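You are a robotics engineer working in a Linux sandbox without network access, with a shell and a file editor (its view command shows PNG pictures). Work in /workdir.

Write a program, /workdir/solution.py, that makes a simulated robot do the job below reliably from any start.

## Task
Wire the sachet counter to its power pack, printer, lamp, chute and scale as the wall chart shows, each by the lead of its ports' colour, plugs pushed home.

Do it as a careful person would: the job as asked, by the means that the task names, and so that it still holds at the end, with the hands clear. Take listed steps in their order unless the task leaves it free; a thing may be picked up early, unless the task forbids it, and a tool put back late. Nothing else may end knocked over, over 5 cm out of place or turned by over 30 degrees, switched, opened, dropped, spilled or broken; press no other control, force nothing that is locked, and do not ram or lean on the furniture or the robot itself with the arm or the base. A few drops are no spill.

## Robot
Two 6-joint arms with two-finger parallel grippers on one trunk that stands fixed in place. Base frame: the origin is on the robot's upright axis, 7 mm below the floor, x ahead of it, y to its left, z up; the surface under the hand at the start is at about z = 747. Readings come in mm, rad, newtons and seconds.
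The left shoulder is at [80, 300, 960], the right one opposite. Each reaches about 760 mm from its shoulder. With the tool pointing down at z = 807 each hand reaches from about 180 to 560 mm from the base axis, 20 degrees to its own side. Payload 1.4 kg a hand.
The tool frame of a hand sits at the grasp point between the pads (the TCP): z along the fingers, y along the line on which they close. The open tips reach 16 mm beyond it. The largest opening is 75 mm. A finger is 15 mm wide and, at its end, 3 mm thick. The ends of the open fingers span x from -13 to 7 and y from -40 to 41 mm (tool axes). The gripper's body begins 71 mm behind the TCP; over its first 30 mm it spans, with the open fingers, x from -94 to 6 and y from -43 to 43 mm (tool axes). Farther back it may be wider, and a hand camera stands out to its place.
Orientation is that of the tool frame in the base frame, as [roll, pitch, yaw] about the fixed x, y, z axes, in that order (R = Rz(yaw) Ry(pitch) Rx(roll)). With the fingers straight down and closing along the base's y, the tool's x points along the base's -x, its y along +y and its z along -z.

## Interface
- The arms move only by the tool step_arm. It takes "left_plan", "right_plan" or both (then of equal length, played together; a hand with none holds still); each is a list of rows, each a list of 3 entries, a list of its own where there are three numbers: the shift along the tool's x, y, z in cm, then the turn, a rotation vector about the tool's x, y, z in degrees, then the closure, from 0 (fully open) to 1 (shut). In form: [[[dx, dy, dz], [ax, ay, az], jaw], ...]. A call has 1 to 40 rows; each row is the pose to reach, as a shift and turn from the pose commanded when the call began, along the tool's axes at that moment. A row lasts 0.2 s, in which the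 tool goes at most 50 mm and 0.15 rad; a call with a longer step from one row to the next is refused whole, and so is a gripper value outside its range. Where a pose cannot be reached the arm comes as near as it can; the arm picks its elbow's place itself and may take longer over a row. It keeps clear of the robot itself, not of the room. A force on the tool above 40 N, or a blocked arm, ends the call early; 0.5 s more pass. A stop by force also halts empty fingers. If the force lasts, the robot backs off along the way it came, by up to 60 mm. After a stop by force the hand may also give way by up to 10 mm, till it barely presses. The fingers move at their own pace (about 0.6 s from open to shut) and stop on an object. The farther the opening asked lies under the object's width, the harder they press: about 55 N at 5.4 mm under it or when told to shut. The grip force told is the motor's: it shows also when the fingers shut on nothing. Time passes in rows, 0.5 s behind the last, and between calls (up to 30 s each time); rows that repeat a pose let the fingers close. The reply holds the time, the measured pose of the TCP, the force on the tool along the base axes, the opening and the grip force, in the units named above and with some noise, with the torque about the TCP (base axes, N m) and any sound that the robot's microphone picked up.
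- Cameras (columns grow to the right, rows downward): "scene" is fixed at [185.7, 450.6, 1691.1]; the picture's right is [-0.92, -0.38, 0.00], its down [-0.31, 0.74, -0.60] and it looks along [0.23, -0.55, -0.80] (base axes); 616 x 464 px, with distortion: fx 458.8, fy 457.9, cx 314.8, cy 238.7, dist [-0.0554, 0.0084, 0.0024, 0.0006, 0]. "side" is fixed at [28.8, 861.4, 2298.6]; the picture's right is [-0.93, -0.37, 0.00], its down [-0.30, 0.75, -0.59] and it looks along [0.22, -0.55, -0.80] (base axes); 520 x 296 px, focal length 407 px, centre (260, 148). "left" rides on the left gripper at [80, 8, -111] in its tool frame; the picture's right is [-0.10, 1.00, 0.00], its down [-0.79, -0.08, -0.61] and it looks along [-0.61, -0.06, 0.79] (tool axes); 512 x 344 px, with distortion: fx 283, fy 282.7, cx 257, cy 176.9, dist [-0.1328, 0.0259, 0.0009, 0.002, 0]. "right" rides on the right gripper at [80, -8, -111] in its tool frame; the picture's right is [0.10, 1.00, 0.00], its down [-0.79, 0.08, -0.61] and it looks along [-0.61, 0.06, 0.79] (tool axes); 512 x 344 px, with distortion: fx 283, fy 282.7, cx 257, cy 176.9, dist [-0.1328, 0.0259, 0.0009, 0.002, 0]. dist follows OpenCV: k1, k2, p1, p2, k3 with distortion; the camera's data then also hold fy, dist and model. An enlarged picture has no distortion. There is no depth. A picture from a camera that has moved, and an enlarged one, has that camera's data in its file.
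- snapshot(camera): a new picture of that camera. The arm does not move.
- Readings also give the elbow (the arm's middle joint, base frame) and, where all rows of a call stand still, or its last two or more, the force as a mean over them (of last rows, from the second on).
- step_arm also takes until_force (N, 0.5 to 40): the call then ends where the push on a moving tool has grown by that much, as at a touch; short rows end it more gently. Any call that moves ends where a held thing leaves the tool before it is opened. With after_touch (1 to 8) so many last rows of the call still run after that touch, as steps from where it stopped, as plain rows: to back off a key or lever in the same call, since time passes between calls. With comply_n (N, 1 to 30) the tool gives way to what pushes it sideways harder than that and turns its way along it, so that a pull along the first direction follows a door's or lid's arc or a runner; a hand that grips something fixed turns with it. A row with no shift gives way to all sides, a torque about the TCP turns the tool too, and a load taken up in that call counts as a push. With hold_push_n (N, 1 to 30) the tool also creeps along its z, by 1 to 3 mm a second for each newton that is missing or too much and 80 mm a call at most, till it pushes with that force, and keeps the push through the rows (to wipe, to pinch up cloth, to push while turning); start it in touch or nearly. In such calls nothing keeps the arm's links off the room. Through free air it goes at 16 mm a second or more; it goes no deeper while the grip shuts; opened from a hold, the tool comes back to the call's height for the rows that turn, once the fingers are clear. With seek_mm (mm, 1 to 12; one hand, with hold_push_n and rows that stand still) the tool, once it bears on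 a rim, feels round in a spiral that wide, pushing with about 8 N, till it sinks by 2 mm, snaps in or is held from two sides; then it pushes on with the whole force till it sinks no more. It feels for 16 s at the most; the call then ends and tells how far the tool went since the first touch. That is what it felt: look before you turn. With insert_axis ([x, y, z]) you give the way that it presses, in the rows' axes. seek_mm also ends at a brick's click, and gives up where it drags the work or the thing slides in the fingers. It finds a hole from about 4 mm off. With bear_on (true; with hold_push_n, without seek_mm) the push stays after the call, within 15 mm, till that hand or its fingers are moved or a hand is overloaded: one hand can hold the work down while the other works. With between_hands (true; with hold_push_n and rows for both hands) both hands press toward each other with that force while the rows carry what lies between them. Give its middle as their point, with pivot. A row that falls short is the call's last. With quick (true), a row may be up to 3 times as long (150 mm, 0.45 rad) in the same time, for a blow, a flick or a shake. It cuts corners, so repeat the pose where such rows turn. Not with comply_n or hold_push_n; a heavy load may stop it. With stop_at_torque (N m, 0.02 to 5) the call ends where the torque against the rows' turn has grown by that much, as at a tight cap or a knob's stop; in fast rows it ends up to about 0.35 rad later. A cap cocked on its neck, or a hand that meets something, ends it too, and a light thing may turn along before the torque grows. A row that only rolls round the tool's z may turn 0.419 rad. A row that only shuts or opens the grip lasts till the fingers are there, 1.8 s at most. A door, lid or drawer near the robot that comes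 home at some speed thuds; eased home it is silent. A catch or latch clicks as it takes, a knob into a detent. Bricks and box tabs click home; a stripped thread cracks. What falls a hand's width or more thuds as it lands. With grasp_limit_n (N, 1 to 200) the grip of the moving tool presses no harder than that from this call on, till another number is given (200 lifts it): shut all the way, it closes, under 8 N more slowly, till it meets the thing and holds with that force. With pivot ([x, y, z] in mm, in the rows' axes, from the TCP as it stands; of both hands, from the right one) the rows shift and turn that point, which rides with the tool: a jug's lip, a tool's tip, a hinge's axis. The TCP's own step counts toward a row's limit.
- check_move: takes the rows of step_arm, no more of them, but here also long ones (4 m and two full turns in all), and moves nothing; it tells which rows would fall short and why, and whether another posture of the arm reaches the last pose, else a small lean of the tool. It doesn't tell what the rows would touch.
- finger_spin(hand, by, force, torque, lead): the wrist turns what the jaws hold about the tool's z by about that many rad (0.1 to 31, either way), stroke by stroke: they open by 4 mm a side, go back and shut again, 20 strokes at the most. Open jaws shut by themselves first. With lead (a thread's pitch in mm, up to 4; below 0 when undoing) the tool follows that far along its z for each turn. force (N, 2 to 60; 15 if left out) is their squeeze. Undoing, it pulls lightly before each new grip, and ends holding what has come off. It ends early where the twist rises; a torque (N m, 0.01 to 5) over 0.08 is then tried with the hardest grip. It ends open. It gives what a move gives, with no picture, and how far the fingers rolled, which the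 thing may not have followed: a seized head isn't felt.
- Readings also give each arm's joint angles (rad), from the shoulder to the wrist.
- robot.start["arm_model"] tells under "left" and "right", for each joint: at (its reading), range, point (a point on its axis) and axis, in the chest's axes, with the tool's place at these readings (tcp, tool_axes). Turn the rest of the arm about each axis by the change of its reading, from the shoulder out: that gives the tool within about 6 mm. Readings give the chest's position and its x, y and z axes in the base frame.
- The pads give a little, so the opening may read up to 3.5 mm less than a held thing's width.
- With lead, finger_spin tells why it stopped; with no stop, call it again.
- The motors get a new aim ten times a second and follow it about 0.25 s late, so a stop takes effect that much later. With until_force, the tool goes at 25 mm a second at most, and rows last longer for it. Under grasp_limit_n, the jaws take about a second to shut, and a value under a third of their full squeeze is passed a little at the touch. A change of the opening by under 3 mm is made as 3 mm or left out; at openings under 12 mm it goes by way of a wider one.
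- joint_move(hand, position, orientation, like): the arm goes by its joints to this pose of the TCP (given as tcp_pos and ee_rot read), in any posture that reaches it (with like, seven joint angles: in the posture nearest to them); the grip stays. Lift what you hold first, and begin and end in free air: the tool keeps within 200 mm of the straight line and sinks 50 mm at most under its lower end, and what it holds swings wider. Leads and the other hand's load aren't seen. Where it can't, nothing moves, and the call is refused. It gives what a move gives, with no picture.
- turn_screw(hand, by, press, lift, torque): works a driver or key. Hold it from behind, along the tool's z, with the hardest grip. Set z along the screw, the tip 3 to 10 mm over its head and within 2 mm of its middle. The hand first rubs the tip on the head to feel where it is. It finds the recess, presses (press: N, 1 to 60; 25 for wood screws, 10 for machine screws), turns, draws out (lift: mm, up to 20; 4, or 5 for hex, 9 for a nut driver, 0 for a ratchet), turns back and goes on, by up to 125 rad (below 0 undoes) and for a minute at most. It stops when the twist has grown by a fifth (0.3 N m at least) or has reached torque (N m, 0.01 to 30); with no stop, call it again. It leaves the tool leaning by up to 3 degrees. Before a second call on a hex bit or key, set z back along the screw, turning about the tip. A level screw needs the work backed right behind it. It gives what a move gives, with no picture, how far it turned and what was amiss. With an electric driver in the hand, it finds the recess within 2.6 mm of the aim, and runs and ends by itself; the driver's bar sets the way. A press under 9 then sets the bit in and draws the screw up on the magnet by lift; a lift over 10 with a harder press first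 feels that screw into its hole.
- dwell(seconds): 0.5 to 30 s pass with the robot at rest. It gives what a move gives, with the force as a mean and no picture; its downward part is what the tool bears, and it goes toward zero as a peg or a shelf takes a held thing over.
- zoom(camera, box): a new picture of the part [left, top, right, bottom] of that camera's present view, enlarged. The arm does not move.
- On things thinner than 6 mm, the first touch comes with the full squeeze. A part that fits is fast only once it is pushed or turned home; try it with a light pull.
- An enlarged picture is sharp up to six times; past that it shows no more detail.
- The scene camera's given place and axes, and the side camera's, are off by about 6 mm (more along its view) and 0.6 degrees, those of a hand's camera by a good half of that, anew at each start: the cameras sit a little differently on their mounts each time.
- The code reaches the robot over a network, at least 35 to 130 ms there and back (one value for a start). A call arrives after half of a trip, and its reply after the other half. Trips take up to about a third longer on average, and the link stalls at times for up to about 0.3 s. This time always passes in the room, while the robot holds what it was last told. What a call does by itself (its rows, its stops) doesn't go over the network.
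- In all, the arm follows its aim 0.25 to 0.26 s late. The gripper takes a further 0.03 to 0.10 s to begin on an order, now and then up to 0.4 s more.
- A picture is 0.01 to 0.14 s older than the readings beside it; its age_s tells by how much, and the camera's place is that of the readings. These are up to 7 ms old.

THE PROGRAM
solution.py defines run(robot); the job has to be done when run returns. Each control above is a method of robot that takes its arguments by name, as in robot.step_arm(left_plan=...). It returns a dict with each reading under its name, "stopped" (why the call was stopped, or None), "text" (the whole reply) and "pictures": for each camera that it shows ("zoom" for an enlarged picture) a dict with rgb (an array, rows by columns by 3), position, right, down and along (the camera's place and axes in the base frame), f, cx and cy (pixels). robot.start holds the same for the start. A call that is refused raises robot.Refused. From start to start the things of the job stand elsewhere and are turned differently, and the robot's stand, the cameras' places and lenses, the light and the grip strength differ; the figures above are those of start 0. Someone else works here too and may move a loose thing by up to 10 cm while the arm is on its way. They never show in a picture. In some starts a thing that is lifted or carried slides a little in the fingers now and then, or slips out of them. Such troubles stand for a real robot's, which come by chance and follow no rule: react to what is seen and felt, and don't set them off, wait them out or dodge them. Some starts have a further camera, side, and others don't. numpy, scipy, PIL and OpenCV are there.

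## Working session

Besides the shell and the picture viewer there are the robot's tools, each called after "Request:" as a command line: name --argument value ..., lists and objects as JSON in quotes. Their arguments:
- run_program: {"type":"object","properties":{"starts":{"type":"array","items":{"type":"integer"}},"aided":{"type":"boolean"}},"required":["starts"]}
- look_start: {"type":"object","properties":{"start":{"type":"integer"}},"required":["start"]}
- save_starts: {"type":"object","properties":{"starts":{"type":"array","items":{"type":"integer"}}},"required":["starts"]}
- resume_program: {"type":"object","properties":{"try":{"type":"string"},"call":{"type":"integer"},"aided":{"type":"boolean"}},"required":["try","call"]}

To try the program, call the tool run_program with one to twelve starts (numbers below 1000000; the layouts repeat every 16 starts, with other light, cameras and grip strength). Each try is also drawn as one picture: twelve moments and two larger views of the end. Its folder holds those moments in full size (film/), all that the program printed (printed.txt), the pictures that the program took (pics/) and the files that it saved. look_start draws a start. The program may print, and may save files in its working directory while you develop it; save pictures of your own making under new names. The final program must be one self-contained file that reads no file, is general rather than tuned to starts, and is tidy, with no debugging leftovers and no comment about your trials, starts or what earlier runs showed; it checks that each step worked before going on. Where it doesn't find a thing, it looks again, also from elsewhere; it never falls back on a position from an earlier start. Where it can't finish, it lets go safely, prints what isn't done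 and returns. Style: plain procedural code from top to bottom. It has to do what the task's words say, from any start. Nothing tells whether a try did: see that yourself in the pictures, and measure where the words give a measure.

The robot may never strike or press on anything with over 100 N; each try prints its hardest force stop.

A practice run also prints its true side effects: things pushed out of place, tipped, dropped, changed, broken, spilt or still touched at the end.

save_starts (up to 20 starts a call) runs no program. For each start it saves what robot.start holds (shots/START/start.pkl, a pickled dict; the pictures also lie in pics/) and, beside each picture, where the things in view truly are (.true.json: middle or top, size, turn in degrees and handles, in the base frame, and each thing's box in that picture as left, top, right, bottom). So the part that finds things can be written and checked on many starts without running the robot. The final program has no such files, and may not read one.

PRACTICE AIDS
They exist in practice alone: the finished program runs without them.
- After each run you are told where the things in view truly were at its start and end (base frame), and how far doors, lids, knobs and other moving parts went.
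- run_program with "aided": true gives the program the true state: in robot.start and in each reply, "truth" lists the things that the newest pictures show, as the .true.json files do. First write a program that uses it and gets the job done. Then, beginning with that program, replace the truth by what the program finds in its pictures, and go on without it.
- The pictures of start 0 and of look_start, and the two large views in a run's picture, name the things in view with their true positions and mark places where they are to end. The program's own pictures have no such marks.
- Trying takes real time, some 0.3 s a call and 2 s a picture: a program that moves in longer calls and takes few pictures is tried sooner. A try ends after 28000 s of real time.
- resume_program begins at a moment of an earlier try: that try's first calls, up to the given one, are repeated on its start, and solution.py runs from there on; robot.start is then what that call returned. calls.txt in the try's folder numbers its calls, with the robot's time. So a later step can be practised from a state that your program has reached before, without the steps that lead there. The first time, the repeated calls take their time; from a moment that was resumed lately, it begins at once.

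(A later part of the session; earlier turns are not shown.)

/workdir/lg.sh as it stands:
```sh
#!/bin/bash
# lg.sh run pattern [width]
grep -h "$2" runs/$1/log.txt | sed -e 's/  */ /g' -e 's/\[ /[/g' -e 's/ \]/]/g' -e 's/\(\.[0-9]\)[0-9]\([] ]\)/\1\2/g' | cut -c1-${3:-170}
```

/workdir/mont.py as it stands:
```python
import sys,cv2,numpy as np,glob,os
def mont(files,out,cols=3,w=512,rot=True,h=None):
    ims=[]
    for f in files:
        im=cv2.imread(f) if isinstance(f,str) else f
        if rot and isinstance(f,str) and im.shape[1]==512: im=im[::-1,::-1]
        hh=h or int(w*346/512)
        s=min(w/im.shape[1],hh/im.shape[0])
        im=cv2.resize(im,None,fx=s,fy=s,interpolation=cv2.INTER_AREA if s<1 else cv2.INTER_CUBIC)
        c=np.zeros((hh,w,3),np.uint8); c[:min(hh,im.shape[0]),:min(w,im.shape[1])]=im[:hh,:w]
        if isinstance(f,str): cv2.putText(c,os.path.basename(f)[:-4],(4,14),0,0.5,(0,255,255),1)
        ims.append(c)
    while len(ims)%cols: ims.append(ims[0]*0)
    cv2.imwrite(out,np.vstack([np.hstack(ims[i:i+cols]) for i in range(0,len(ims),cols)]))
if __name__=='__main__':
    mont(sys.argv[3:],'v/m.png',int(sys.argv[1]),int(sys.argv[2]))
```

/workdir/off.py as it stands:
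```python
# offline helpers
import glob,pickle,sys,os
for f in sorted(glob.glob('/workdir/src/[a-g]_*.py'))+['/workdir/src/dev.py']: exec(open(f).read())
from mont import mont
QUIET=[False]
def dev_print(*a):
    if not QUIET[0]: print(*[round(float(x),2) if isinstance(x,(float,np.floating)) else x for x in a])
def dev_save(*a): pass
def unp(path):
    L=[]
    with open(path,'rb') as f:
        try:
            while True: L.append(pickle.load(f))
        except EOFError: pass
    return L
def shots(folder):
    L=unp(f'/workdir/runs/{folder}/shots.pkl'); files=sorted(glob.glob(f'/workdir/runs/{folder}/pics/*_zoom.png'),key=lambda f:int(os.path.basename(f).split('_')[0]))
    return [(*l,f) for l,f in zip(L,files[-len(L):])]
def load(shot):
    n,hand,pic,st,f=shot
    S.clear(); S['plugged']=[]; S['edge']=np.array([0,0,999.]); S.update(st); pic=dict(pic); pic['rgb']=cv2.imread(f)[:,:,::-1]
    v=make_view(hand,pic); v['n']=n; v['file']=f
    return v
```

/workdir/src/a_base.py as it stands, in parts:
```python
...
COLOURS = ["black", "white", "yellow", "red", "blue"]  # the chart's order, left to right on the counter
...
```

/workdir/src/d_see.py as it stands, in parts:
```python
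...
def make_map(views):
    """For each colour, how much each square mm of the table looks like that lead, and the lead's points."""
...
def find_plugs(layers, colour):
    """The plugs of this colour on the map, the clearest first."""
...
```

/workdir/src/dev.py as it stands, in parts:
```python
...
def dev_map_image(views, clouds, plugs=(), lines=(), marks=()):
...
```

View /workdir/runs/015_start2/film.png

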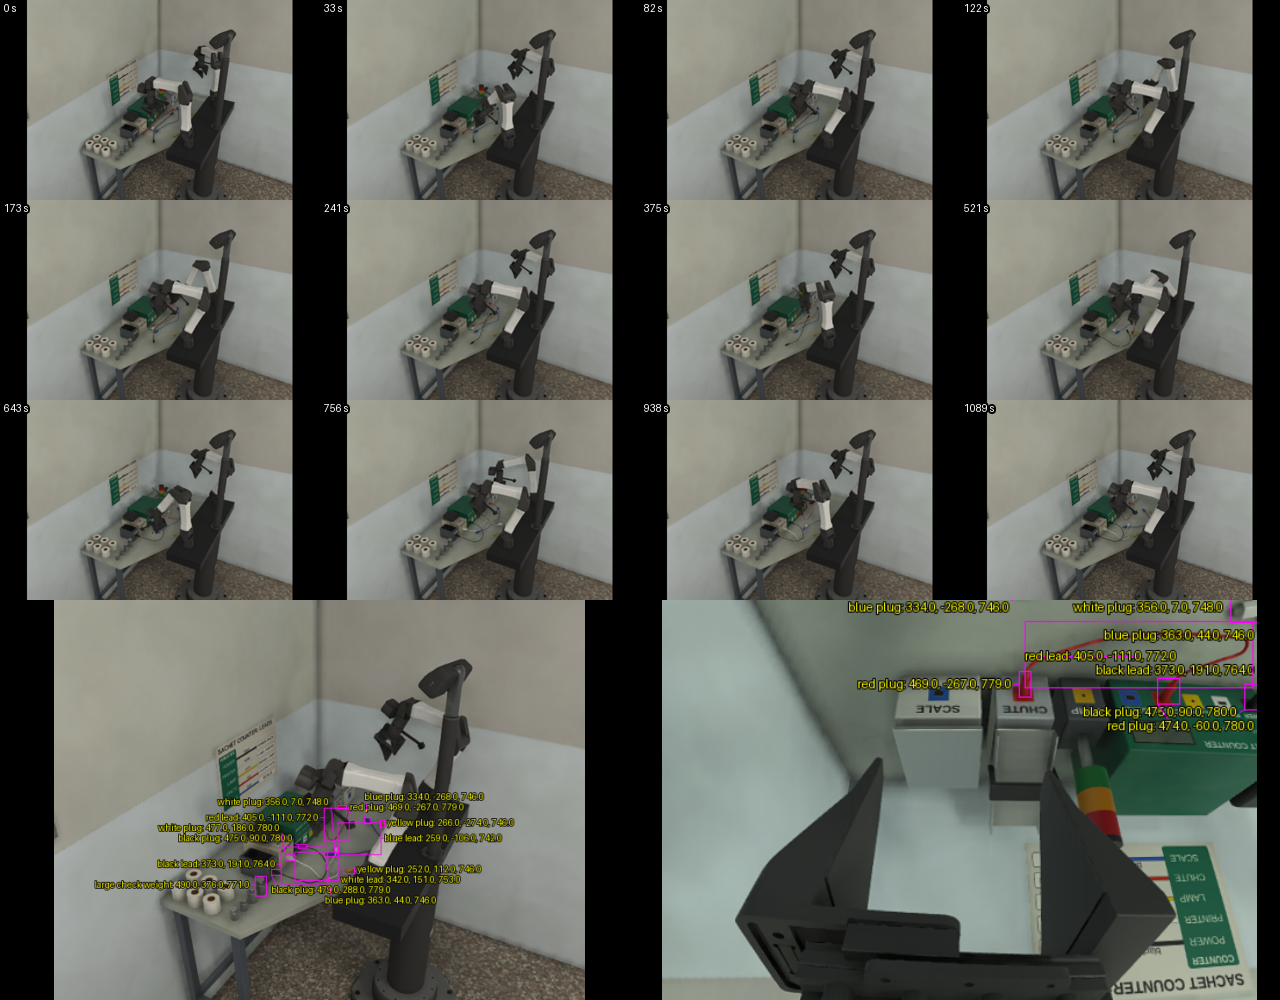

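```bash
cd /workdir && sed -n '/|113\]/,/|121\]/p' runs/015_start0/log.txt | cut -c1-420; echo; sed -n '/|571\]/,/|577\]/p' runs/015_start0/log.txt | cut -c1-420; echo;  sed -n '/|144\]/,/|186\]/p' runs/015_start1/log.txt | sed -e 's/  */ /g' | cut -c1-200; grep " cal " runs/015_start0/log.txt
```

```text
[109.4|113]   shut 16.1 1.62
[111.0|115]    check right hand would fall short: row 15, 16 (row 15: the arm would meet the robot's body; short by 6.0 mm and 0.105 rad; no clear posture reaches the last pose from here; it does with the tool turned by [ [58, 55, 48, 43, 39, 36, 32, 29, 24, 18, 13, 8, 4, 1, -1, -2]
[111.0|116]    check right hand would fall short: row 16 (row 16: the arm would meet the robot's body; short by 10.0 mm and 0.122 rad; no clear posture reaches the last pose from here; it does with the tool turned by [-0. [58, 55, 48, 43, 39, 36, 32, 30, 28, 27, 27, 27, 16, 2, -1, -2]
[111.0|117]    check right hand would fall short: row 16 (row 16: the arm would meet the robot's body; short by 12.0 mm and 0.07 rad; no clear posture reaches the last pose from here; it does with the tool turned by [-0.1 [58, 55, 48, 43, 40, 36, 33, 30, 28, 27, 27, 28, 31, 20, -1, -2]
[111.0|118]    check right hand would fall short: row 16 (row 16: the arm would meet the robot's body; short by 13.0 mm and 0.052 rad; no clear posture reaches the last pose from here; it does with the tool turned by [-0. [56, 41, 30, 21, 17, 27, 22, 19, 17, 18, 19, 5, 11, 20, 7, -2]
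[111.0|118] TROUBLE no clear way for the right arm
[130.6|142]   plug black [-223. -162.] -95 0.86
[130.6|142]   plug black [-146.  250.] 100 0.86
[130.6|142]   plug black [-141.  234.] -65 0.63
[130.6|142]   plug black [-215. -102.] 80 0.59
[130.6|142]   plug white [-111. -147.] -85 0.95
[130.6|142]   plug white [-126.  277.] 110 0.82
[130.6|142]   plug yellow [-215.  126.] 105 0.95
[130.6|142]   plug yellow [-226. -301.] -80 0.95
[130.6|142]   plug red [ -24. -307.] -75 0.96
[130.6|142]   plug red [-40. 123.] 90 0.95
[130.6|142]   plug blue [-128. -306.] -65 0.97
[130.6|142]   plug blue [-141.  112.] 90 0.97
[130.6|142]   end blue 9 [-128. -306.] True 0  0 [('r', 0, True, 13)]
[130.6|142]   end blue 4 [-141.  112.] True 0  8 [('r', 0, True, 13)]
[130.6|142]   end red 8 [ -24. -307.] True 0  17 []
[130.6|142]   end red 3 [-41. 121.] True 0  25 []
[130.6|142]   end white 6 [-124.  274.] True 0  31 []
[130.6|142]   end white 1 [-111. -147.] True 0  39 [('l', 0, True, 33)]
[130.6|142]   end black 5 [-146.  250.] True 0  51 []
[130.6|142]   end black 0 [-223. -162.] True 0  59 []
[130.6|142]   end yellow 7 [-227. -298.] True 0  60 []
[130.6|142]   end yellow 2 [-215.  126.] True 0  68 []
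[130.6|142] MOVE right blue 9 behind 0 [array([-128., -306.,  -65.])] grip [ 0.7  0.  -0.7] 13
[141.4|147]   plug blue [-124. -310.] -65 0.96
[141.4|147]   again [ 0.  4. -4.] 42.15
[141.4|148]   fit blue [ 0.01  0.21 -2.63 -6.24 -0.62  0.02] 1.32
[144.1|151]   fit blue [0.64 0.14 0.13 0.   0.66 1.17] 1.33
[145.2|152]     steer [ 15.  59.   0. -33.  16.  30.] [ 16.  58.   4. -45.  12.  21.] [-0.08  0.49  0.05  0.14  1.05 -0.75]
[146.0|153]     steer [ -4.  67.   0. -51.   0.  11.] [ -9.  65.   2. -54.  -1.   6.] [-0.27  0.94 -0.49 -0.31 -0.18 -0.11]
[147.2|154]   down [ 0.02  0.64 -0.12 -0.09  0.55  0.47]
[148.3|155]   shut 16.1 0.46
[149.9|157]    check right hand would fall short: row 17, 18 (row 17: the arm would meet the robot's body; short by 6.0 mm and 0.087 rad; no clear posture reaches the last pose from here; it does with the tool turned by [ [61, 52, 45, 40, 36, 33, 31, 31, 30, 28, 23, 17, 12, 7, 3, 0, -1, -2]
[149.9|158]    check right hand would fall short: row 18 (row 18: the arm would meet the robot's body; short by 11.0 mm and 0.122 rad; no clear posture reaches the last pose from here; it does with the tool turned by [-0. [61, 52, 45, 40, 36, 33, 32, 31, 31, 28, 27, 26, 27, 26, 14, 1, -1, -2]
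[149.9|159]    check right hand would fall short: row 18 (row 18: the arm would meet the robot's body; short by 13.0 mm and 0.07 rad; no clear posture reaches the last pose from here; it does with the tool turned by [-0.1 [61, 52, 46, 40, 36, 33, 38, 34, 31, 29, 27, 27, 27, 28, 30, 17, -1, -2]
[149.9|160]    check right hand would fall short: row 18 (row 18: the arm would meet the robot's body; short by 14.0 mm and 0.052 rad; no clear posture reaches the last pose from here; it does with the tool turned by [-0. [54, 40, 28, 29, 21, 18, 27, 23, 20, 18, 18, 20, 10, 6, 13, 22, 4, -2]
[149.9|160] TROUBLE no clear way for the right arm
[169.8|184]   plug black [-222. -162.] -95 0.85
[169.8|184]   plug black [-146.  249.] 100 0.85
[169.8|184]   plug black [-216. -104.] 85 0.54
[169.8|184]   plug white [-112. -146.] -85 0.94
[169.8|184]   plug white [-126.  276.] 110 0.83
[169.8|184]   plug yellow [-215.  125.] 105 0.97
[169.8|184]   plug yellow [-226. -300.] -80 0.96
[169.8|184]   plug red [ -25. -305.] -75 0.96
[169.8|184]   plug red [-41. 123.] 90 0.94
[169.8|184]   plug blue [-130. -305.] -65 0.98
[169.8|184]   plug blue [-142.  112.] 90 0.97
[169.8|184]   end blue 9 [-130. -305.] True 0  0 [('r', 0, False, 19), ('r', 0, False, 18)]
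[169.8|184]   end blue 4 [-144.  110.] True 0  8 [('r', 0, True, 14)]
[169.8|184]   end red 8 [ -25. -305.] True 0  17 []
[169.8|184]   end red 3 [-41. 123.] True 0  25 []
[169.8|184]   end white 6 [-125.  275.] True 0  31 []
[169.8|184]   end white 1 [-112. -146.] True 0  39 [('l', 0, True, 34)]
[169.8|184]   end black 5 [-145.  246.] True 0  51 []
[169.8|184]   end black 0 [-222. -162.] True 0  59 []
[169.8|184]   end yellow 7 [-227. -299.] True 0  60 []
[169.8|184]   end yellow 2 [-215.  125.] True 0  68 []
[169.8|184] MOVE right blue 9 behind 0 [array([-130., -305.,  -65.]), array([ -90., -335.,  -60.])] grip [-0.  0. -1.] 18
[181.1|189]   plug blue [-130. -304.] -70 0.97
[181.1|189]   again [-4.97  0.    1.  ] 50.0
[182.8|190]     steer [   6.  157.   89. -245.    0.   75.] [   6.  161.   96. -247.   -3.   75.] [ 0.42  0.63  0.01 -8.84 -1.73  0.11]
[183.6|191]     steer [ -3.  -0.   0. -34.   0.  -8.] [ -2.   2.   1. -26.   3.  -8.] [ 0.61 -0.62  0.43 -3.11 -0.74 -0.23]
[184.4|192]     steer [  0.   0.   0. -12.   0.   0.] [ 3. -2. -0. -5. -1. -1.] [ 0.74 -0.99  0.59 -1.44  0.25  0.15]
[185.3|193]     steer [ -3.  76.   0. -65.   0.   6.] [-11.  70.  -1. -59.  -1.   7.] [ 0.67 -0.43 -0.22 -0.5  -0.86  1.02]
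[186.5|194]   down [ 0.27  0.06 -0.23 -1.34 -0.9   1.89]
[187.7|195]   shut 16.3 -0.02
[193.0|200]     steer [ -3.  74.   0. -51.   0.   0.] [ -3.  66.   0. -40.   1.  -0.] [-0.09  1.44 -0.08 -1.71 -0.43  1.78]
[193.0|200]   laid [-0.09  1.44 -0.08 -1.35 -0.41  1.79] 16.1
[210.2|221]   plug black [-222. -161.] -95 0.88
[210.2|221]   plug black [-146.  249.] 100 0.87
[210.2|221]   plug black [-141.  233.] -65 0.62
[210.2|221]   plug black [-216. -107.] 85 0.61
[210.2|221]   plug black [-217. -112.] 85 0.58
[210.2|221]   plug white [-111. -147.] -85 0.96
[210.2|221]   plug white [-126.  276.] 110 0.83
[210.2|221]   plug yellow [-215.  125.] 105 0.96
[210.2|221]   plug yellow [-226. -300.] -80 0.96
[210.2|221]   plug red [ -24. -308.] -75 0.96
[210.2|221]   plug red [-41. 122.] 90 0.96
[210.2|221]   plug red [ -26. -292.] 90 0.67
[210.2|221]   plug blue [ -93. -340.] -60 0.97
[210.2|221]   plug blue [-142.   76.] 90 0.96
[210.2|221]   end blue 9 [ -93. -340.] True 0  0 [('r', 0, True, 4)]
[210.2|221]   end blue 4 [-144.   73.] True 0  8 []
[210.2|221]   end red 8 [ -24. -308.] True 0  16 []
[210.2|221]   end red 3 [-41. 121.] True 0  24 []
[210.2|221]   end white 6 [-124.  274.] True 0  31 []
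[210.2|221]   end white 1 [-111. -147.] True 0  39 [('l', 0, True, 33)]
[210.2|221]   end black 5 [-145.  247.] True 0  51 []
[210.2|221]   end black 0 [-222. -161.] True 0  59 []
[210.2|221]   end yellow 7 [-227. -299.] True 0  60 []
[210.2|221]   end yellow 2 [-215.  125.] True 0  68 []
[210.2|221] MOVE right blue 9 behind 0 [array([ -93., -340.,  -60.])] grip [ 0.7  0.  -0.7] 4
[220.6|226]   plug blue [ -89. -344.] -60 0.97
[220.6|226]   again [ 0.  4. -4.] 47.33
[220.6|227]   fit blue [-0.01 -0.1  -1.32 -6.13 -0.3  -0.03] 1.35
[222.9|230]   fit blue [ 0.66  0.28 -0.16  0.02  0.51  1.07] 1.31
[224.0|231]     steer [  8.  56.  -0. -31.  11.  25.] [ 10.  54.  -2. -25.   8.  29.] [-0.04  0.67 -0.43 -0.34  0.75  0.35]
[224.8|232]     steer [ -3.  73.   0. -61.   0.   0.] [ -5.  77.   1. -69.   0.  -1.] [-0.22  1.18 -0.51  0.19  0.32 -0.9 ]
[225.9|233]   down [ 0.07  0.39 -0.29  0.2   0.67  0.81]
[227.1|234]   shut 16.0 0.95
[228.7|236]    check right hand would fall short: row 13, 14 (row 13: the arm would meet the robot's body; short by 4.0 mm and 0.122 rad; no clear posture reaches the last pose from here; it does with the tool turned by [ [35, 32, 30, 27, 24, 22, 21, 20, 21, 14, 9, 4, 0, -2]
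[228.7|237]    check right hand would fall short: row 14 (row 14: the arm would meet the robot's body; short by 11.0 mm and 0.122 rad; no clear posture reaches the last pose from here; it does with the tool turned by [-0. [35, 32, 30, 27, 24, 22, 21, 21, 21, 24, 16, 4, 0, -2]
[228.7|238]    check right hand would fall short: row 14 (row 14: the arm would meet the robot's body; short by 14.0 mm and 0.07 rad; no clear posture reaches the last pose from here; it does with the tool turned by [-0.1 [35, 32, 30, 27, 24, 22, 21, 21, 22, 24, 27, 23, 0, -2]
[228.7|239]    check right hand would fall short: row 14 (row 14: the arm would meet the robot's body; short by 15.0 mm and 0.052 rad; no clear posture reaches the last pose from here; it does with the tool turned by [-0. [28, 17, 9, 15, 13, 10, 8, 9, 12, 16, 5, 16, 10, -2]
[228.7|239] TROUBLE no clear way for the right arm
[248.3|263]   plug black [-223. -162.] -95 0.88
[248.3|263]   plug black [-145.  248.] 100 0.86
[248.3|263]   plug black [-214. -101.] 80 0.57
[248.3|263]   plug white [-111. -147.] -85 0.96
[248.3|263]   plug white [-126.  276.] 110 0.84
[248.3|263]   plug yellow [-226. -300.] -80 0.96
[248.3|263]   plug yellow [-214.  125.] 105 0.95
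[248.3|263]   plug red [ -24. -306.] -75 0.97
[248.3|263]   plug red [-40. 123.] 90 0.94
[248.3|263]   plug blue [ -93. -342.] -60 0.97
[248.3|263]   plug blue [-142.   74.] 90 0.96
[248.3|263]   end blue 9 [ -93. -342.] True 0  0 [('r', 0, True, 18)]
[248.3|263]   end blue 4 [-144.   71.] True 0  8 [('r', 0, True, 14)]
[248.3|263]   end red 8 [ -24. -306.] True 0  16 []
[248.3|263]   end red 3 [-40. 122.] True 0  24 []
[248.3|263]   end white 6 [-124.  274.] True 0  31 []
[248.3|263]   end white 1 [-111. -147.] True 0  39 [('l', 0, True, 33)]
[248.3|263]   end black 5 [-144.  245.] True 0  51 []
[248.3|263]   end black 0 [-223. -162.] True 0  59 []
[248.3|263]   end yellow 7 [-226. -300.] True 0  60 []
[248.3|263]   end yellow 2 [-214.  124.] True 0  68 [('r', 0, True, 2)]
[248.3|263] MOVE right blue 9 behind 0 [array([ -93., -342.,  -60.])] grip [ 0.7  0.  -0.7] 18
[258.8|268]   plug blue [ -90. -346.] -60 0.96
[258.8|268]   again [ 0.  3. -4.] 49.19
[258.8|269]   fit blue [-0.01 -0.02 -2.36 -6.16 -0.49 -0.03] 1.32
[261.1|272]   fit blue [ 1.13  0.27 -0.03  0.    0.21  1.26] 1.25
[262.2|273]     steer [ 21.  55.   0. -24.  18.  40.] [ 17.  62.  -1. -37.  13.  34.] [ 0.05  0.43 -0.3   1.45  0.12 -1.25]
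[263.0|274]     steer [  0.  63.   0. -44.   0.  10.] [ -3.  67.   0. -58.   1.   6.] [-0.03  0.71 -0.58  2.04  0.05 -0.38]
[263.8|275]     steer [ 3. -0.  0. 10.  0.  6.] [ 7. -0. -0. 10.  1. 14.] [-0.    0.72 -0.95  0.61  0.74  0.55]
[264.9|276]   down [ 0.17  0.7   0.17 -0.4   0.48  0.21]
[266.1|277]   shut 16.1 0.7
[267.7|279]    check right hand would fall short: row 14, 15 (row 14: the arm would meet the robot's body; short by 5.0 mm and 0.122 rad; no clear posture reaches the last pose from here; it does with the tool turned by [ [36, 32, 30, 29, 25, 23, 21, 21, 21, 19, 13, 7, 3, 0, -2]
[267.7|280]    check right hand would fall short: row 15 (row 15: the arm would meet the robot's body; short by 11.0 mm and 0.122 rad; no clear posture reaches the last pose from here; it does with the tool turned by [-0. [36, 32, 31, 29, 26, 23, 22, 21, 21, 22, 24, 13, 3, 0, -2]
[267.7|281]    check right hand would fall short: row 15 (row 15: the arm would meet the robot's body; short by 14.0 mm and 0.07 rad; no clear posture reaches the last pose from here; it does with the tool turned by [-0.1 [36, 33, 31, 29, 26, 24, 22, 21, 21, 23, 25, 28, 20, 0, -2]
[267.7|282]    check right hand would fall short: row 15 (row 15: the arm would meet the robot's body; short by 15.0 mm and 0.052 rad; no clear posture reaches the last pose from here; it does with the tool turned by [-0. [28, 19, 13, 10, 16, 12, 9, 8, 10, 13, 11, 7, 17, 8, -2]
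[267.7|282] TROUBLE no clear way for the right arm
[287.4|306]   plug black [-222. -161.] -95 0.87
[287.4|306]   plug black [-146.  249.] 100 0.85
[287.4|306]   plug black [-141.  233.] -65 0.61
[287.4|306]   plug black [-214.  -98.] -125 0.53
[287.4|306]   plug white [-112. -146.] -85 0.95
[287.4|306]   plug white [-126.  276.] 110 0.82
[287.4|306]   plug yellow [-215.  125.] 105 0.97
[287.4|306]   plug yellow [-226. -300.] -80 0.96
[287.4|306]   plug red [ -24. -307.] -75 0.96
[287.4|306]   plug red [-41. 122.] 90 0.96
[287.4|306]   plug blue [ -95. -344.] -65 0.97
[287.4|306]   plug blue [-141.   72.] 85 0.96
[287.4|306]   end blue 9 [ -95. -344.] True 0  0 [('r', 0, False, 24), ('r', 0, False, 22)]
[287.4|306]   end blue 4 [-142.   70.] True 0  8 [('r', 0, True, 16)]
[287.4|306]   end red 8 [ -24. -307.] True 0  17 []
[287.4|306]   end red 3 [-41. 121.] True 0  25 []
[287.4|306]   end white 6 [-125.  275.] True 0  31 []
[287.4|306]   end white 1 [-112. -146.] True 0  39 [('l', 0, True, 34)]
[287.4|306]   end black 5 [-145.  247.] True 0  51 []
[287.4|306]   end black 0 [-222. -161.] True 0  59 []
[287.4|306]   end yellow 7 [-227. -299.] True 0  60 []
[287.4|306]   end yellow 2 [-215.  125.] True 0  68 []
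[287.4|306] MOVE right blue 9 behind 0 [array([ -95., -344.,  -65.]), array([-130., -410.,  -80.])] grip [-0.  0. -1.] 22
[299.2|311]   plug blue [ -95. -343.] -65 0.98
[299.2|311]   again [0. 0. 1.] 50.0
[301.0|312]     steer [   7.  141.   92. -227.   12.    0.] [   5.  140.   95. -228.    9.    0.] [ 0.13  0.17 -0.14 -6.83 -0.57  1.48]
[301.7|313]     steer [  0.   9.  -0. -32.   0.  -6.] [  0.  14.  -1. -31.  -1.  -3.] [ 0.26 -0.82  0.05 -1.32  0.15 -1.1 ]
[302.5|314]     steer [  0.  60.   0. -52.   0.   0.] [ -2.  56.   3. -56.  -1.   3.] [ 0.29 -0.62 -0.14 -0.15  0.12  0.3 ]
[303.7|315]   down [ 0.33 -0.34 -0.07 -0.55  0.32  1.92]
[304.9|316]   shut 16.1 0.85
[310.4|321]     steer [  0.  86.   0. -63.   0.   0.] [ -0.  72.   3. -55.   1.  -2.] [ 0.13  1.16 -0.09 -0.62 -0.03  2.64]
[310.4|321]   laid [ 0.13  1.16 -0.09 -0.34 -0.06  2.65] 16.1
[326.2|341]   plug black [-222. -162.] -95 0.87
[326.2|341]   plug black [-146.  249.] 100 0.86
[326.2|341]   plug black [-141.  233.] -65 0.63
[326.2|341]   plug black [-215. -105.] 85 0.58
[326.2|341]   plug black [-215. -105.] 85 0.58
[326.2|341]   plug white [-111. -147.] -85 0.96
[326.2|341]   plug white [-126.  276.] 110 0.83
[326.2|341]   plug yellow [-226. -300.] -80 0.96
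[326.2|341]   plug yellow [-215.  125.] 105 0.95
[326.2|341]   plug red [ -24. -307.] -75 0.97
[326.2|341]   plug red [-41. 122.] 90 0.95
< truncated lines 192-920 >
...blue 4 [-139.   21.] True 0  8 [('r', 0, True, 36)]
[714.7|738]   end red 8 [ -25. -306.] True 0  17 []
[714.7|738]   end red 3 [-41. 122.] True 0  25 []
[714.7|738]   end white 6 [-125.  275.] True 0  31 []
[714.7|738]   end white 1 [-112. -146.] True 0  39 [('l', 0, True, 34)]
[714.7|738]   end black 5 [-145.  246.] True 0  51 []
[714.7|738]   end black 0 [-228. -158.] True 0  59 []
[714.7|738]   end yellow 7 [-227. -299.] True 0  61 []
[714.7|738]   end yellow 2 [-216.  125.] True 0  69 [('r', 0, True, 2)]
[714.7|738] MOVE right blue 9 behind 0 [array([ -96., -381.,  -60.])] grip [ 0.7  0.  -0.7] 26
[725.4|743]   plug blue [ -91. -386.] -60 0.97
[725.4|743]   plug blue [-101. -372.] 135 0.73
[725.4|743]   again [ 0.  5. -5.] 50.0
[725.4|744]   fit blue [ 0.01  0.   -1.19 -6.63 -0.49 -0.02] 1.35
[727.7|747]   fit blue [0.85 0.26 0.43 0.02 0.8  1.5 ] 1.31
[728.8|748]     steer [ 15.  58.  -0. -39.  17.  18.] [ 13.  67.  -1. -44.  14.  16.] [-0.04  1.12 -0.44 -0.41 -0.23 -1.81]
[729.8|749]     steer [  0.  67.  -0. -56.   0.   9.] [  0.  72.   1. -66.   0.   8.] [ 0.05  1.21 -0.75  0.95  0.07 -0.6 ]
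[731.0|750]   down [ 0.06  0.54 -0.32 -0.67  0.27 -0.18]
[732.2|751]   shut 16.0 0.71
[734.0|753]    check right hand would fall short: row 11, 12, 13 (row 11: the arm would meet the robot's body; short by 1.0 mm and 0.07 rad; no clear posture reaches the last pose from here; it does with the tool turned b [41, 39, 34, 31, 28, 27, 22, 16, 10, 6, 2, 0, -2]
[734.0|754]    check right hand would fall short: row 13 (row 13: the arm would meet the robot's body; short by 12.0 mm and 0.122 rad; no clear posture reaches the last pose from here; it does with the tool turned by [-0. [41, 39, 35, 31, 29, 27, 26, 26, 23, 13, 2, 0, -2]
[734.0|755]    check right hand would fall short: row 13 (row 13: the arm would meet the robot's body; short by 15.0 mm and 0.07 rad; no clear posture reaches the last pose from here; it does with the tool turned by [-0.1 [42, 39, 35, 31, 29, 27, 26, 27, 28, 30, 23, 0, -2]
[734.0|756]    check right hand would fall short: row 13 (row 13: the arm would meet the robot's body; short by 16.0 mm and 0.052 rad; no clear posture reaches the last pose from here; it does with the tool turned by [-0. [33, 23, 12, 21, 16, 13, 12, 14, 18, 7, 17, 11, -2]
[734.0|756] TROUBLE no clear way for the right arm
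[753.6|780]   plug black [-228. -158.] -95 0.88
[753.6|780]   plug black [-146.  249.] 100 0.85
[753.6|780]   plug black [-141.  232.] -65 0.62
[753.6|780]   plug black [-217.  -95.] -130 0.55
[753.6|780]   plug white [-111. -147.] -85 0.96
[753.6|780]   plug white [-126.  276.] 110 0.82
[753.6|780]   plug yellow [-216.  125.] 105 0.98
[753.6|780]   plug yellow [-227. -300.] -80 0.97
[753.6|780]   plug red [-41. 122.] 90 0.97
[753.6|780]   plug red [ -24. -307.] -75 0.96
[753.6|780]   plug blue [ -96. -384.] -60 0.97
[753.6|780]   plug blue [-137.   22.] 80 0.95
[753.6|780]   end blue 9 [ -96. -384.] True 0  0 [('r', 0, True, 39), ('r', 0, False, 37)]
[753.6|780]   end blue 4 [-139.   19.] True 0  8 [('r', 0, True, 39)]
[753.6|780]   end red 8 [ -24. -306.] True 0  17 []
[753.6|780]   end red 3 [-41. 122.] True 0  25 []
[753.6|780]   end white 6 [-124.  274.] True 0  31 []
[753.6|780]   end white 1 [-111. -147.] True 0  39 [('l', 0, True, 33)]
[753.6|780]   end black 5 [-145.  246.] True 0  51 []
[753.6|780]   end black 0 [-228. -158.] True 0  59 []
[753.6|780]   end yellow 7 [-227. -299.] True 0  60 []
[753.6|780]   end yellow 2 [-216.  125.] True 0  68 [('r', 0, True, 2)]
[753.6|780] MOVE right blue 9 behind 0 [array([ -96., -384.,  -60.]), array([-130., -335.,  -60.])] grip [ 0.5  0.  -0.9] 37
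[764.9|785]   plug blue [ -92. -389.] -60 0.97
[764.9|785]   again [ 0.  4. -5.] 50.0
[766.6|786]     steer [ -17.  168.   90. -263.    0.   -6.] [ -19.  175.   86. -267.    1.   -5.] [ 0.08 -0.   -0.07 -4.99 -0.28  1.4 ]
[767.4|787]     steer [  3.  12.   0. -28.   0.   0.] [  4.  18.  -2. -30.  -1.  -1.] [ 0.06 -0.74  0.09 -0.24 -0.16 -1.06]
[768.2|788]     steer [  0.  65.   0. -52.   0.   0.] [  1.  67.  -5. -60.   2.   2.] [-0.01 -0.62 -0.04  3.22 -0.8   0.78]
[769.0|789]     steer [ -5.  -0.   0.  14. -10.   0.] [-7.  0. -2.  8. -6. -2.] [ 0.29 -0.27 -0.04  2.02 -0.65  1.4 ]
[769.7|790]     steer [ 0.  0.  0. 10.  0.  6.] [-0.  1. -1.  2.  1.  3.] [ 0.3  -0.28 -0.2   2.05 -0.74  1.39]
[770.9|791]   down [ 0.29 -0.3   0.03  1.97 -0.29  2.12]
[772.1|792]   shut 16.0 -1.01
[777.6|797]     steer [  4.  99.   0. -69.   0.  11.] [ -2.  85.   1. -62.  -0.   0.] [ 0.15  1.27 -0.04 -0.78 -1.26  2.17]
[777.6|797]   laid [ 0.15  1.27 -0.04 -0.49 -1.29  2.24] 16.0
[793.2|817]   plug black [-145.  249.] 100 0.87
[793.2|817]   plug black [-176.  161.] -130 0.53
[793.2|817]   plug black [-218.  -94.] -130 0.53
[793.2|817]   plug black [-174.  166.] -135 0.52
[793.2|817]   plug black [-228. -158.] -90 0.52
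[793.2|817]   plug black [-227. -155.] -90 0.51
[793.2|817]   plug white [-113. -146.] -90 0.96
[793.2|817]   plug white [-126.  276.] 110 0.83
[793.2|817]   plug yellow [-216.  125.] 105 0.97
[793.2|817]   plug yellow [-228. -298.] -75 0.96
[793.2|817]   plug red [-41. 122.] 90 0.98
[793.2|817]   plug red [ -25. -306.] -75 0.97
[793.2|817]   plug blue [-138. -339.] -45 0.98
[793.2|817]   plug blue [-135.   29.] 80 0.94
[793.2|817]   end blue 9 [-138. -339.] True 0  0 [('r', 0, False, 40)]
[793.2|817]   end blue 4 [-137.   27.] True 0  8 [('r', 0, True, 29)]
[793.2|817]   end red 8 [ -25. -306.] True 0  17 []
[793.2|817]   end red 3 [-41. 122.] True 0  25 []
[793.2|817]   end white 6 [-125.  275.] True 0  31 []
[793.2|817]   end white 1 [-113. -146.] True 0  39 [('l', 0, True, 34)]
[793.2|817]   end black 5 [-145.  249.] True 0  52 []
[793.2|817]   end black 0 [-244. -204.] False 0  60 []
[793.2|817]   end yellow 7 [-228. -298.] True 0  61 []
[793.2|817]   end yellow 2 [-216.  125.] True 0  69 [('r', 0, True, 2)]
[793.2|817] MOVE right blue 4 behind 0 [array([-135.,   29.,   80.])] grip [ 0.7  0.  -0.7] 37
[806.9|823]   plug blue [-133.   38.] 80 0.96
[806.9|823]   again [0. 2. 9.] -1.44
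[806.9|823] TROUBLE another lead is in the way of the blue one
[823.5|845]   plug black [-146.  250.] 100 0.86
[823.5|845]   plug black [-141.  234.] -65 0.62
[823.5|845]   plug black [-228. -159.] -90 0.59
[823.5|845]   plug black [-228. -159.] -90 0.59
[823.5|845]   plug black [-217.  -96.] 75 0.59
[823.5|845]   plug black [-221. -106.] 85 0.54
[823.5|845]   plug white [-112. -148.] -85 0.94
[823.5|845]   plug white [-126.  277.] 110 0.83
[823.5|845]   plug yellow [-216.  125.] 105 0.97
[823.5|845]   plug yellow [-227. -299.] -75 0.97
[823.5|845]   plug red [-41. 123.] 90 0.97
[823.5|845]   plug red [ -24. -309.] -75 0.97
[823.5|845]   plug blue [-138. -341.] -45 0.98
[823.5|845]   plug blue [-135.   29.] 80 0.94
[823.5|845]   end blue 9 [-138. -341.] True 0  0 [('r', 0, False, 39)]
[823.5|845]   end blue 4 [-135.   29.] True 0  8 [('r', 0, True, 44), ('l', 0, False, 31)]
[823.5|845]   end red 8 [ -24. -309.] True 0  17 []
[823.5|845]   end red 3 [-41. 123.] True 0  25 []
[823.5|845]   end white 6 [-126.  277.] True 0  31 []
[823.5|845]   end white 1 [-112. -148.] True 0  39 [('l', 0, True, 34)]
[823.5|845]   end black 5 [-146.  250.] True 0  52 []
[823.5|845]   end black 0 [-243. -199.] False 0  60 []
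[823.5|845]   end yellow 7 [-228. -298.] True 0  61 []
[823.5|845]   end yellow 2 [-216.  125.] True 0  69 [('r', 0, True, 2)]
[823.5|845] MOVE left blue 4 behind 0 [array([-135.,   29.,   80.]), array([-130.,  115.,   80.])] grip [ 0.  0. -1.] 39
[831.7|848]   plug blue [-135.   31.] 80 0.98
[831.7|848]   again [0. 0. 2.] -4.0
[831.7|848] TROUBLE another lead is in the way of the blue one
[848.8|870]   plug black [-147.  249.] 100 0.87
[848.8|870]   plug black [-223. -162.] -85 0.66
[848.8|870]   plug black [-224. -160.] -90 0.66
[848.8|870]   plug black [-142.  233.] -65 0.63
[848.8|870]   plug black [-226. -144.] 100 0.58
[848.8|870]   plug black [-216.  -99.] 80 0.58
[848.8|870]   plug black [-178.  161.] -130 0.54
[848.8|870]   plug white [-109. -148.] -85 0.96
[848.8|870]   plug white [-128.  277.] 110 0.82
[848.8|870]   plug yellow [-217.  123.] 105 0.97
[848.8|870]   plug yellow [-227. -300.] -75 0.96
[848.8|870]   plug red [-42. 123.] 90 0.97
[848.8|870]   plug red [ -22. -309.] -75 0.96
[848.8|870]   plug blue [-136. -340.] -45 0.97
[848.8|870]   plug blue [-137.   28.] 80 0.95
[848.8|870]   end blue 9 [-136. -340.] True 0  0 [('r', 0, False, 40)]
[848.8|870]   end blue 4 [-139.   25.] True 0  8 []
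[848.8|870]   end red 8 [ -24. -306.] True 0  17 []
[848.8|870]   end red 3 [-42. 123.] True 0  25 []
[848.8|870]   end white 6 [-128.  277.] True 0  31 []
[848.8|870]   end white 1 [-109. -148.] True 0  39 [('l', 0, True, 35)]
[848.8|870]   end black 5 [-147.  249.] True 0  51 []
[848.8|870]   end black 0 [-238. -185.] False 0  59 []
[848.8|870]   end yellow 7 [-227. -300.] True 0  61 []
[848.8|870]   end yellow 2 [-217.  123.] True 0  69 [('r', 0, True, 2)]
[848.8|870] MOVE right blue 9 behind 0 [array([-136., -340.,  -45.]), array([-150., -435.,  -80.])] grip [ 0.3  0.  -1. ] 40
[856.3|873]   plug blue [-133. -341.] -40 0.96
[856.3|873]   again [ 4.97  3.   -1.  ] 50.0
[858.0|874]     steer [ -14.  155.  108. -275.  -13.  -82.] [  -6.  169.  109. -285.   -8.  -72.] [-0.15  0.24 -0.17 -6.84  1.75 -0.1 ]
[858.8|875]     steer [ -4.  -0.   0. -27.   0.  -7.] [ -4.  -0.   3. -36.   2.  -8.] [-0.51 -1.53  0.01  0.63 -0.57  0.16]
[859.8|876]     steer [  3.  79.   0. -57.   0.   0.] [  6.  77.   2. -58.   1.   1.] [-0.48 -0.31  0.1  -0.98 -0.14 -0.11]
[860.5|877]    >> ["right hand out of reach, approached as far as the arm can: row 1 (row 1: the arm would meet the robot's body; short by 5.0 mm and 0.017 rad)"]
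[860.5|877] TROUBLE the right arm did not get through
[877.5|900]   plug black [-146.  250.] 100 0.84
[877.5|900]   plug black [-141.  234.] -65 0.61
[877.5|900]   plug black [-228. -158.] -90 0.6
[877.5|900]   plug black [-228. -158.] -90 0.6
[877.5|900]   plug black [-177.  161.] -130 0.53
[877.5|900]   plug black [-217.  -92.] -130 0.51
[877.5|900]   plug white [-112. -146.] -85 0.96
[877.5|900]   plug white [-126.  276.] 110 0.84
[877.5|900]   plug yellow [-216.  125.] 105 0.97
[877.5|900]   plug yellow [-228. -299.] -75 0.96
[877.5|900]   plug red [-41. 122.] 90 0.98
[877.5|900]   plug red [ -25. -307.] -80 0.96
[877.5|900]   plug blue [-138. -339.] -45 0.98
[877.5|900]   plug blue [-135.   29.] 80 0.94
[877.5|900]   end blue 9 [-138. -339.] True 0  0 [('r', 60.0, False, 49), ('r', 75.0, False, 49)]
[877.5|900]   end blue 4 [-137.   27.] True 0  8 [('r', 75.0, False, 36), ('r', 90.0, False, 36)]
[877.5|900]   end red 8 [ -25. -307.] True 0  17 []
[877.5|900]   end red 3 [-41. 122.] True 0  25 []
[877.5|900]   end white 6 [-125.  275.] True 0  31 []
[877.5|900]   end white 1 [-112. -146.] True 0  39 [('l', 0, True, 33)]
[877.5|900]   end black 5 [-146.  250.] True 0  52 []
[877.5|900]   end black 0 [-240. -190.] False 0  60 []
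[877.5|900]   end yellow 7 [-228. -298.] True 0  61 []
[877.5|900]   end yellow 2 [-216.  125.] True 0  69 [('r', 0, True, 2)]
[877.5|900] MOVE right blue 4 behind 90.0 [array([-159.,  -57.,   69.]), array([-166., -149.,   80.])] grip [ 0.  0. -1.] 44
[891.1|906]   again [ 3.79  3.9  -1.12] 17.75
[892.8|907]     steer [   3.   97.   66. -167.    9.  -79.] [   8.   97.   61. -161.   11.  -80.] [-0.08 -0.09  0.33 -2.41 -1.29  2.04]
[893.6|908]     steer [ -4.   0.   8. -21.   0.   0.] [ -4.  -1.  12. -23.   0.   4.] [ 0.49 -0.49  0.03 -1.61 -0.46 -0.5 ]
[894.6|909]     steer [ -3.  40.   0. -36.   0.   0.] [ -3.  37.   3. -42.  -2.  -2.] [ 0.64 -0.43  0.06 -0.39  0.82 -0.07]
[895.7|910]   down [ 0.37 -0.29 -0.   -0.46  1.14  1.4 ]
[896.9|911]   shut 2.3 -0.87
[902.9|916]     steer [ -8.  72.  -0. -46.   0.  -7.] [-11.  61.   6. -52.  -1.  -4.] [-0.1   0.45 -0.46  0.74  0.19  1.69]
[902.9|916]   laid [-0.1   0.45 -0.46  0.86  0.21  1.68] 2.1
[917.9|936]   plug black [-146.  249.] 100 0.87
[917.9|936]   plug black [-141.  233.] -65 0.64
[917.9|936]   plug black [-230. -158.] -100 0.64
[917.9|936]   plug black [-230. -158.] -100 0.64
[917.9|936]   plug white [-111. -148.] -85 0.96
[917.9|936]   plug white [-126.  276.] 110 0.82
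[917.9|936]   plug yellow [-214.  109.] 85 0.96
[917.9|936]   plug red [-41. 122.] 90 0.98
[917.9|936]   plug red [ -24. -308.] -75 0.96
[917.9|936]   plug blue [-127. -360.] -30 0.98
[917.9|936]   plug blue [-139.  -38.] 60 0.97
[917.9|936]   end blue 9 [-127. -360.] True 0  0 [('r', 75.0, False, 53), ('r', 90.0, False, 53)]
[917.9|936]   end blue 4 [-141.  -41.] True 0  8 [('r', 0, True, 7)]
[917.9|936]   end red 8 [ -25. -307.] True 0  17 []
[917.9|936]   end red 3 [-41. 122.] True 0  25 []
[917.9|936]   end white 6 [-124.  274.] True 0  31 []
[917.9|936]   end white 1 [-111. -148.] True 0  39 [('l', 0, True, 32)]
[917.9|936]   end black 5 [-146.  249.] True 0  51 []
[917.9|936]   end black 0 [-236. -176.] False 0  59 []
[917.9|936]   end yellow 7 [-249. -277.] False 30  63 []
[917.9|936]   end yellow 2 [-214.  109.] True 0  71 [('r', 0, True, 7)]
[917.9|936] MOVE right blue 4 behind 0 [array([-139.,  -38.,   60.])] grip [ 0.7  0.  -0.7] 15
[929.5|941]   plug blue [-136.  -37.] 60 0.96
[929.5|941]   again [0. 3. 1.] -2.75
[929.5|941] TROUBLE another lead is in the way of the blue one

[153.8|144] shut 16.0 1.73
[161.0|149] fit blue [-0.48 0.35 0.04 2.28 0.1 0.48] 1.13
[161.0|149] held [-0.48 0.34 0.04 4.01 0.1 0.48] 16.0
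[161.0|150] port 9 [ 0.06 0.97 -1.23] {8: 0.98, 9: 0.97}
[162.6|151] steer [ 15. 49. -72. 0. 0. 20.] [ 17. 48. -74. 2. -1. 18.] [-0.3 -0.17 -0.04 0.4 1.43 0.68]
[163.4|152] steer [0. 0. 0. 0. 7. 0.] [-1. -2. 1. 2. 6. 1.] [-0.51 -0.04 -0.32 -0.26 0.14 0.85]
[164.2|153] steer [ 0. 15. -0. -36. -6. 6.] [ -1. 11. -0. -31. -9. 10.] [-0.05 -1.25 -0.4 -0.52 0.79 1. ]
[164.2|153] touch [1.48 0.79 1. ]
[166.2|154] push 5 [2.35 1.07 1.52] [-4.26 -0.54 -1.4 ] [ 0.13 0.07 -0.33]
[168.2|155] push 9 [8.9 0.6 2.03] [-6.75 -0.33 -3. ] [-0.07 -0.7 0.11]
[170.3|156] push 13 [10.34 0.51 1.7 ] [-13.07 -0.29 0.1 ] [ 0.19 -0.03 -0.05]
[172.3|157] push 17 [10.41 0.23 1.63] [-16.72 0.42 -1.5 ] [-0.02 -0.03 -0.1 ]
[174.1|158] push 21 [11.04 0.44 1.57] [-18.32 0.56 -3.6 ] [-0.12 -0.07 -0.09]
[175.8|159] push 25 [11.05 0.44 1.68] [-17.66 -0. -3.5 ] [-0.12 -0.07 -0.09]
[177.4|160] push 25 [11.08 0.6 1.66] [-18.29 -0.25 -4. ] [-0.11 -0.02 0.04]
[182.0|162] back [9.67 0.01 3.55]
[184.4|163] push 5 [ 1.65 -0.62 -2.49] [-11.37 0.87 1.7 ] [ 0.31 2.05 -0.32]
[186.3|164] push 9 [ 2.13 -0.81 -1.66] [-11.36 -0.24 2.7 ] [ 0.12 1.51 -0.34]
[188.3|165] push 13 [ 2.2 -1.02 -1.79] [-15.07 -0.22 1.5 ] [ 0.24 1.33 -0.5 ]
[207.6|186] plug black [-171. 160.] 60 0.74
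[80.0|84] cal [  -0.2   465.86  -55.19  784.35  100.     50.      0.    -50.   -100.    297.76  194.86 -170.09 -257.12 -375.94] [-1.02 -0.6   0.15 -1.91 -2.1  -1.18  0.15 -0.02 -0.31  0.1 ] [-0.2  -0.72 -0.07 -2.41 -0.99 -0.46 -0.52  0.24  0.21  0.11]
```

```bash
cd /workdir && cat > t22.py <<'E'
# show the close "again" views with their clouds
exec(open('off.py').read())
ims=[]
for a in sys.argv[1:]:
    r,ns=a.split(':'); L={s[0]:s for s in shots(r)}
    for n in map(int,ns.split(',')):
        v=load(L[n]); layers,clouds=make_map([v])
        for c in COLOURS: find_plugs(layers,c)
        A,B=dev_map_image([v],clouds)
        m=B.sum(2)>0; ys,xs=np.nonzero(m); cy,cx=int(ys.mean()),int(xs.mean())
        A,B=[np.pad(i,((110,110),(110,110),(0,0)))[cy+20:cy+200,cx:cx+220] for i in (A,B)]
        im=cv2.resize(v['image'].astype(np.uint8)[::-1,::-1],(268,180),interpolation=cv2.INTER_AREA)
        ims.append(np.hstack([im,A,B])[:,:,::-1])
while len(ims)%2: ims.append(ims[0]*0)
cv2.imwrite('v/m.png',np.vstack([np.hstack(ims[i:i+2]) for i in range(0,len(ims),2)]))
E
export OMP_NUM_THREADS=1 OPENBLAS_NUM_THREADS=1; for s in 2 3; do ./lg.sh 015_start$s "TROUBLE" 150 | head -6; done; python3 t22.py 015_start0:436,508 015_start1:189,280,452,701,763,823
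```

```text
[245.6|221] TROUBLE the black lead has moved
[274.7|248] TROUBLE the black lead has moved
[345.9|311] TROUBLE the black lead has moved
[393.1|352] TROUBLE the black plug is not where it was expected
[1019.6|896] TROUBLE another lead is in the way of the white one
[1050.2|924] TROUBLE another lead is in the way of the white one
[101.3|103] TROUBLE the black lead has moved
[166.5|166] TROUBLE the black lead has moved
[342.5|328] TROUBLE another lead is in the way of the white one
[368.2|355] TROUBLE another lead is in the way of the white one
[454.3|435] TROUBLE another lead is in the way of the white one
[517.1|499] TROUBLE another lead is in the way of the white one
  plug black [-132.   -3.] 75 0.51
  plug red [-38. 129.] 85 0.89
  plug red [-40. 112.] -100 0.65
  plug blue [-139.   18.] 85 0.95
  plug black [-132.   -4.] 75 0.5
  plug red [-40.  95.] 85 0.63
  plug blue [-139.   14.] 85 0.98
  plug white [-76. 159.] 30 0.95
  plug red [-27. 179.] 55 0.95
  plug red [-37. 166.] -130 0.71
  plug black [-83. 184.] 30 0.55
  plug white [-86. 199.] 45 0.95
  plug red [-28. 178.] 55 0.95
  plug black [-83. 200.] 20 0.5
  plug white [-77. 216.] 30 0.95
  plug red [-28. 177.] 55 0.9
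  plug red [-68.  94.] 65 0.96
  plug red [-152.  -82.] 45 0.95
  plug blue [-58.  -2.] 60 0.89
  plug red [-155.  -86.] 45 0.95
```

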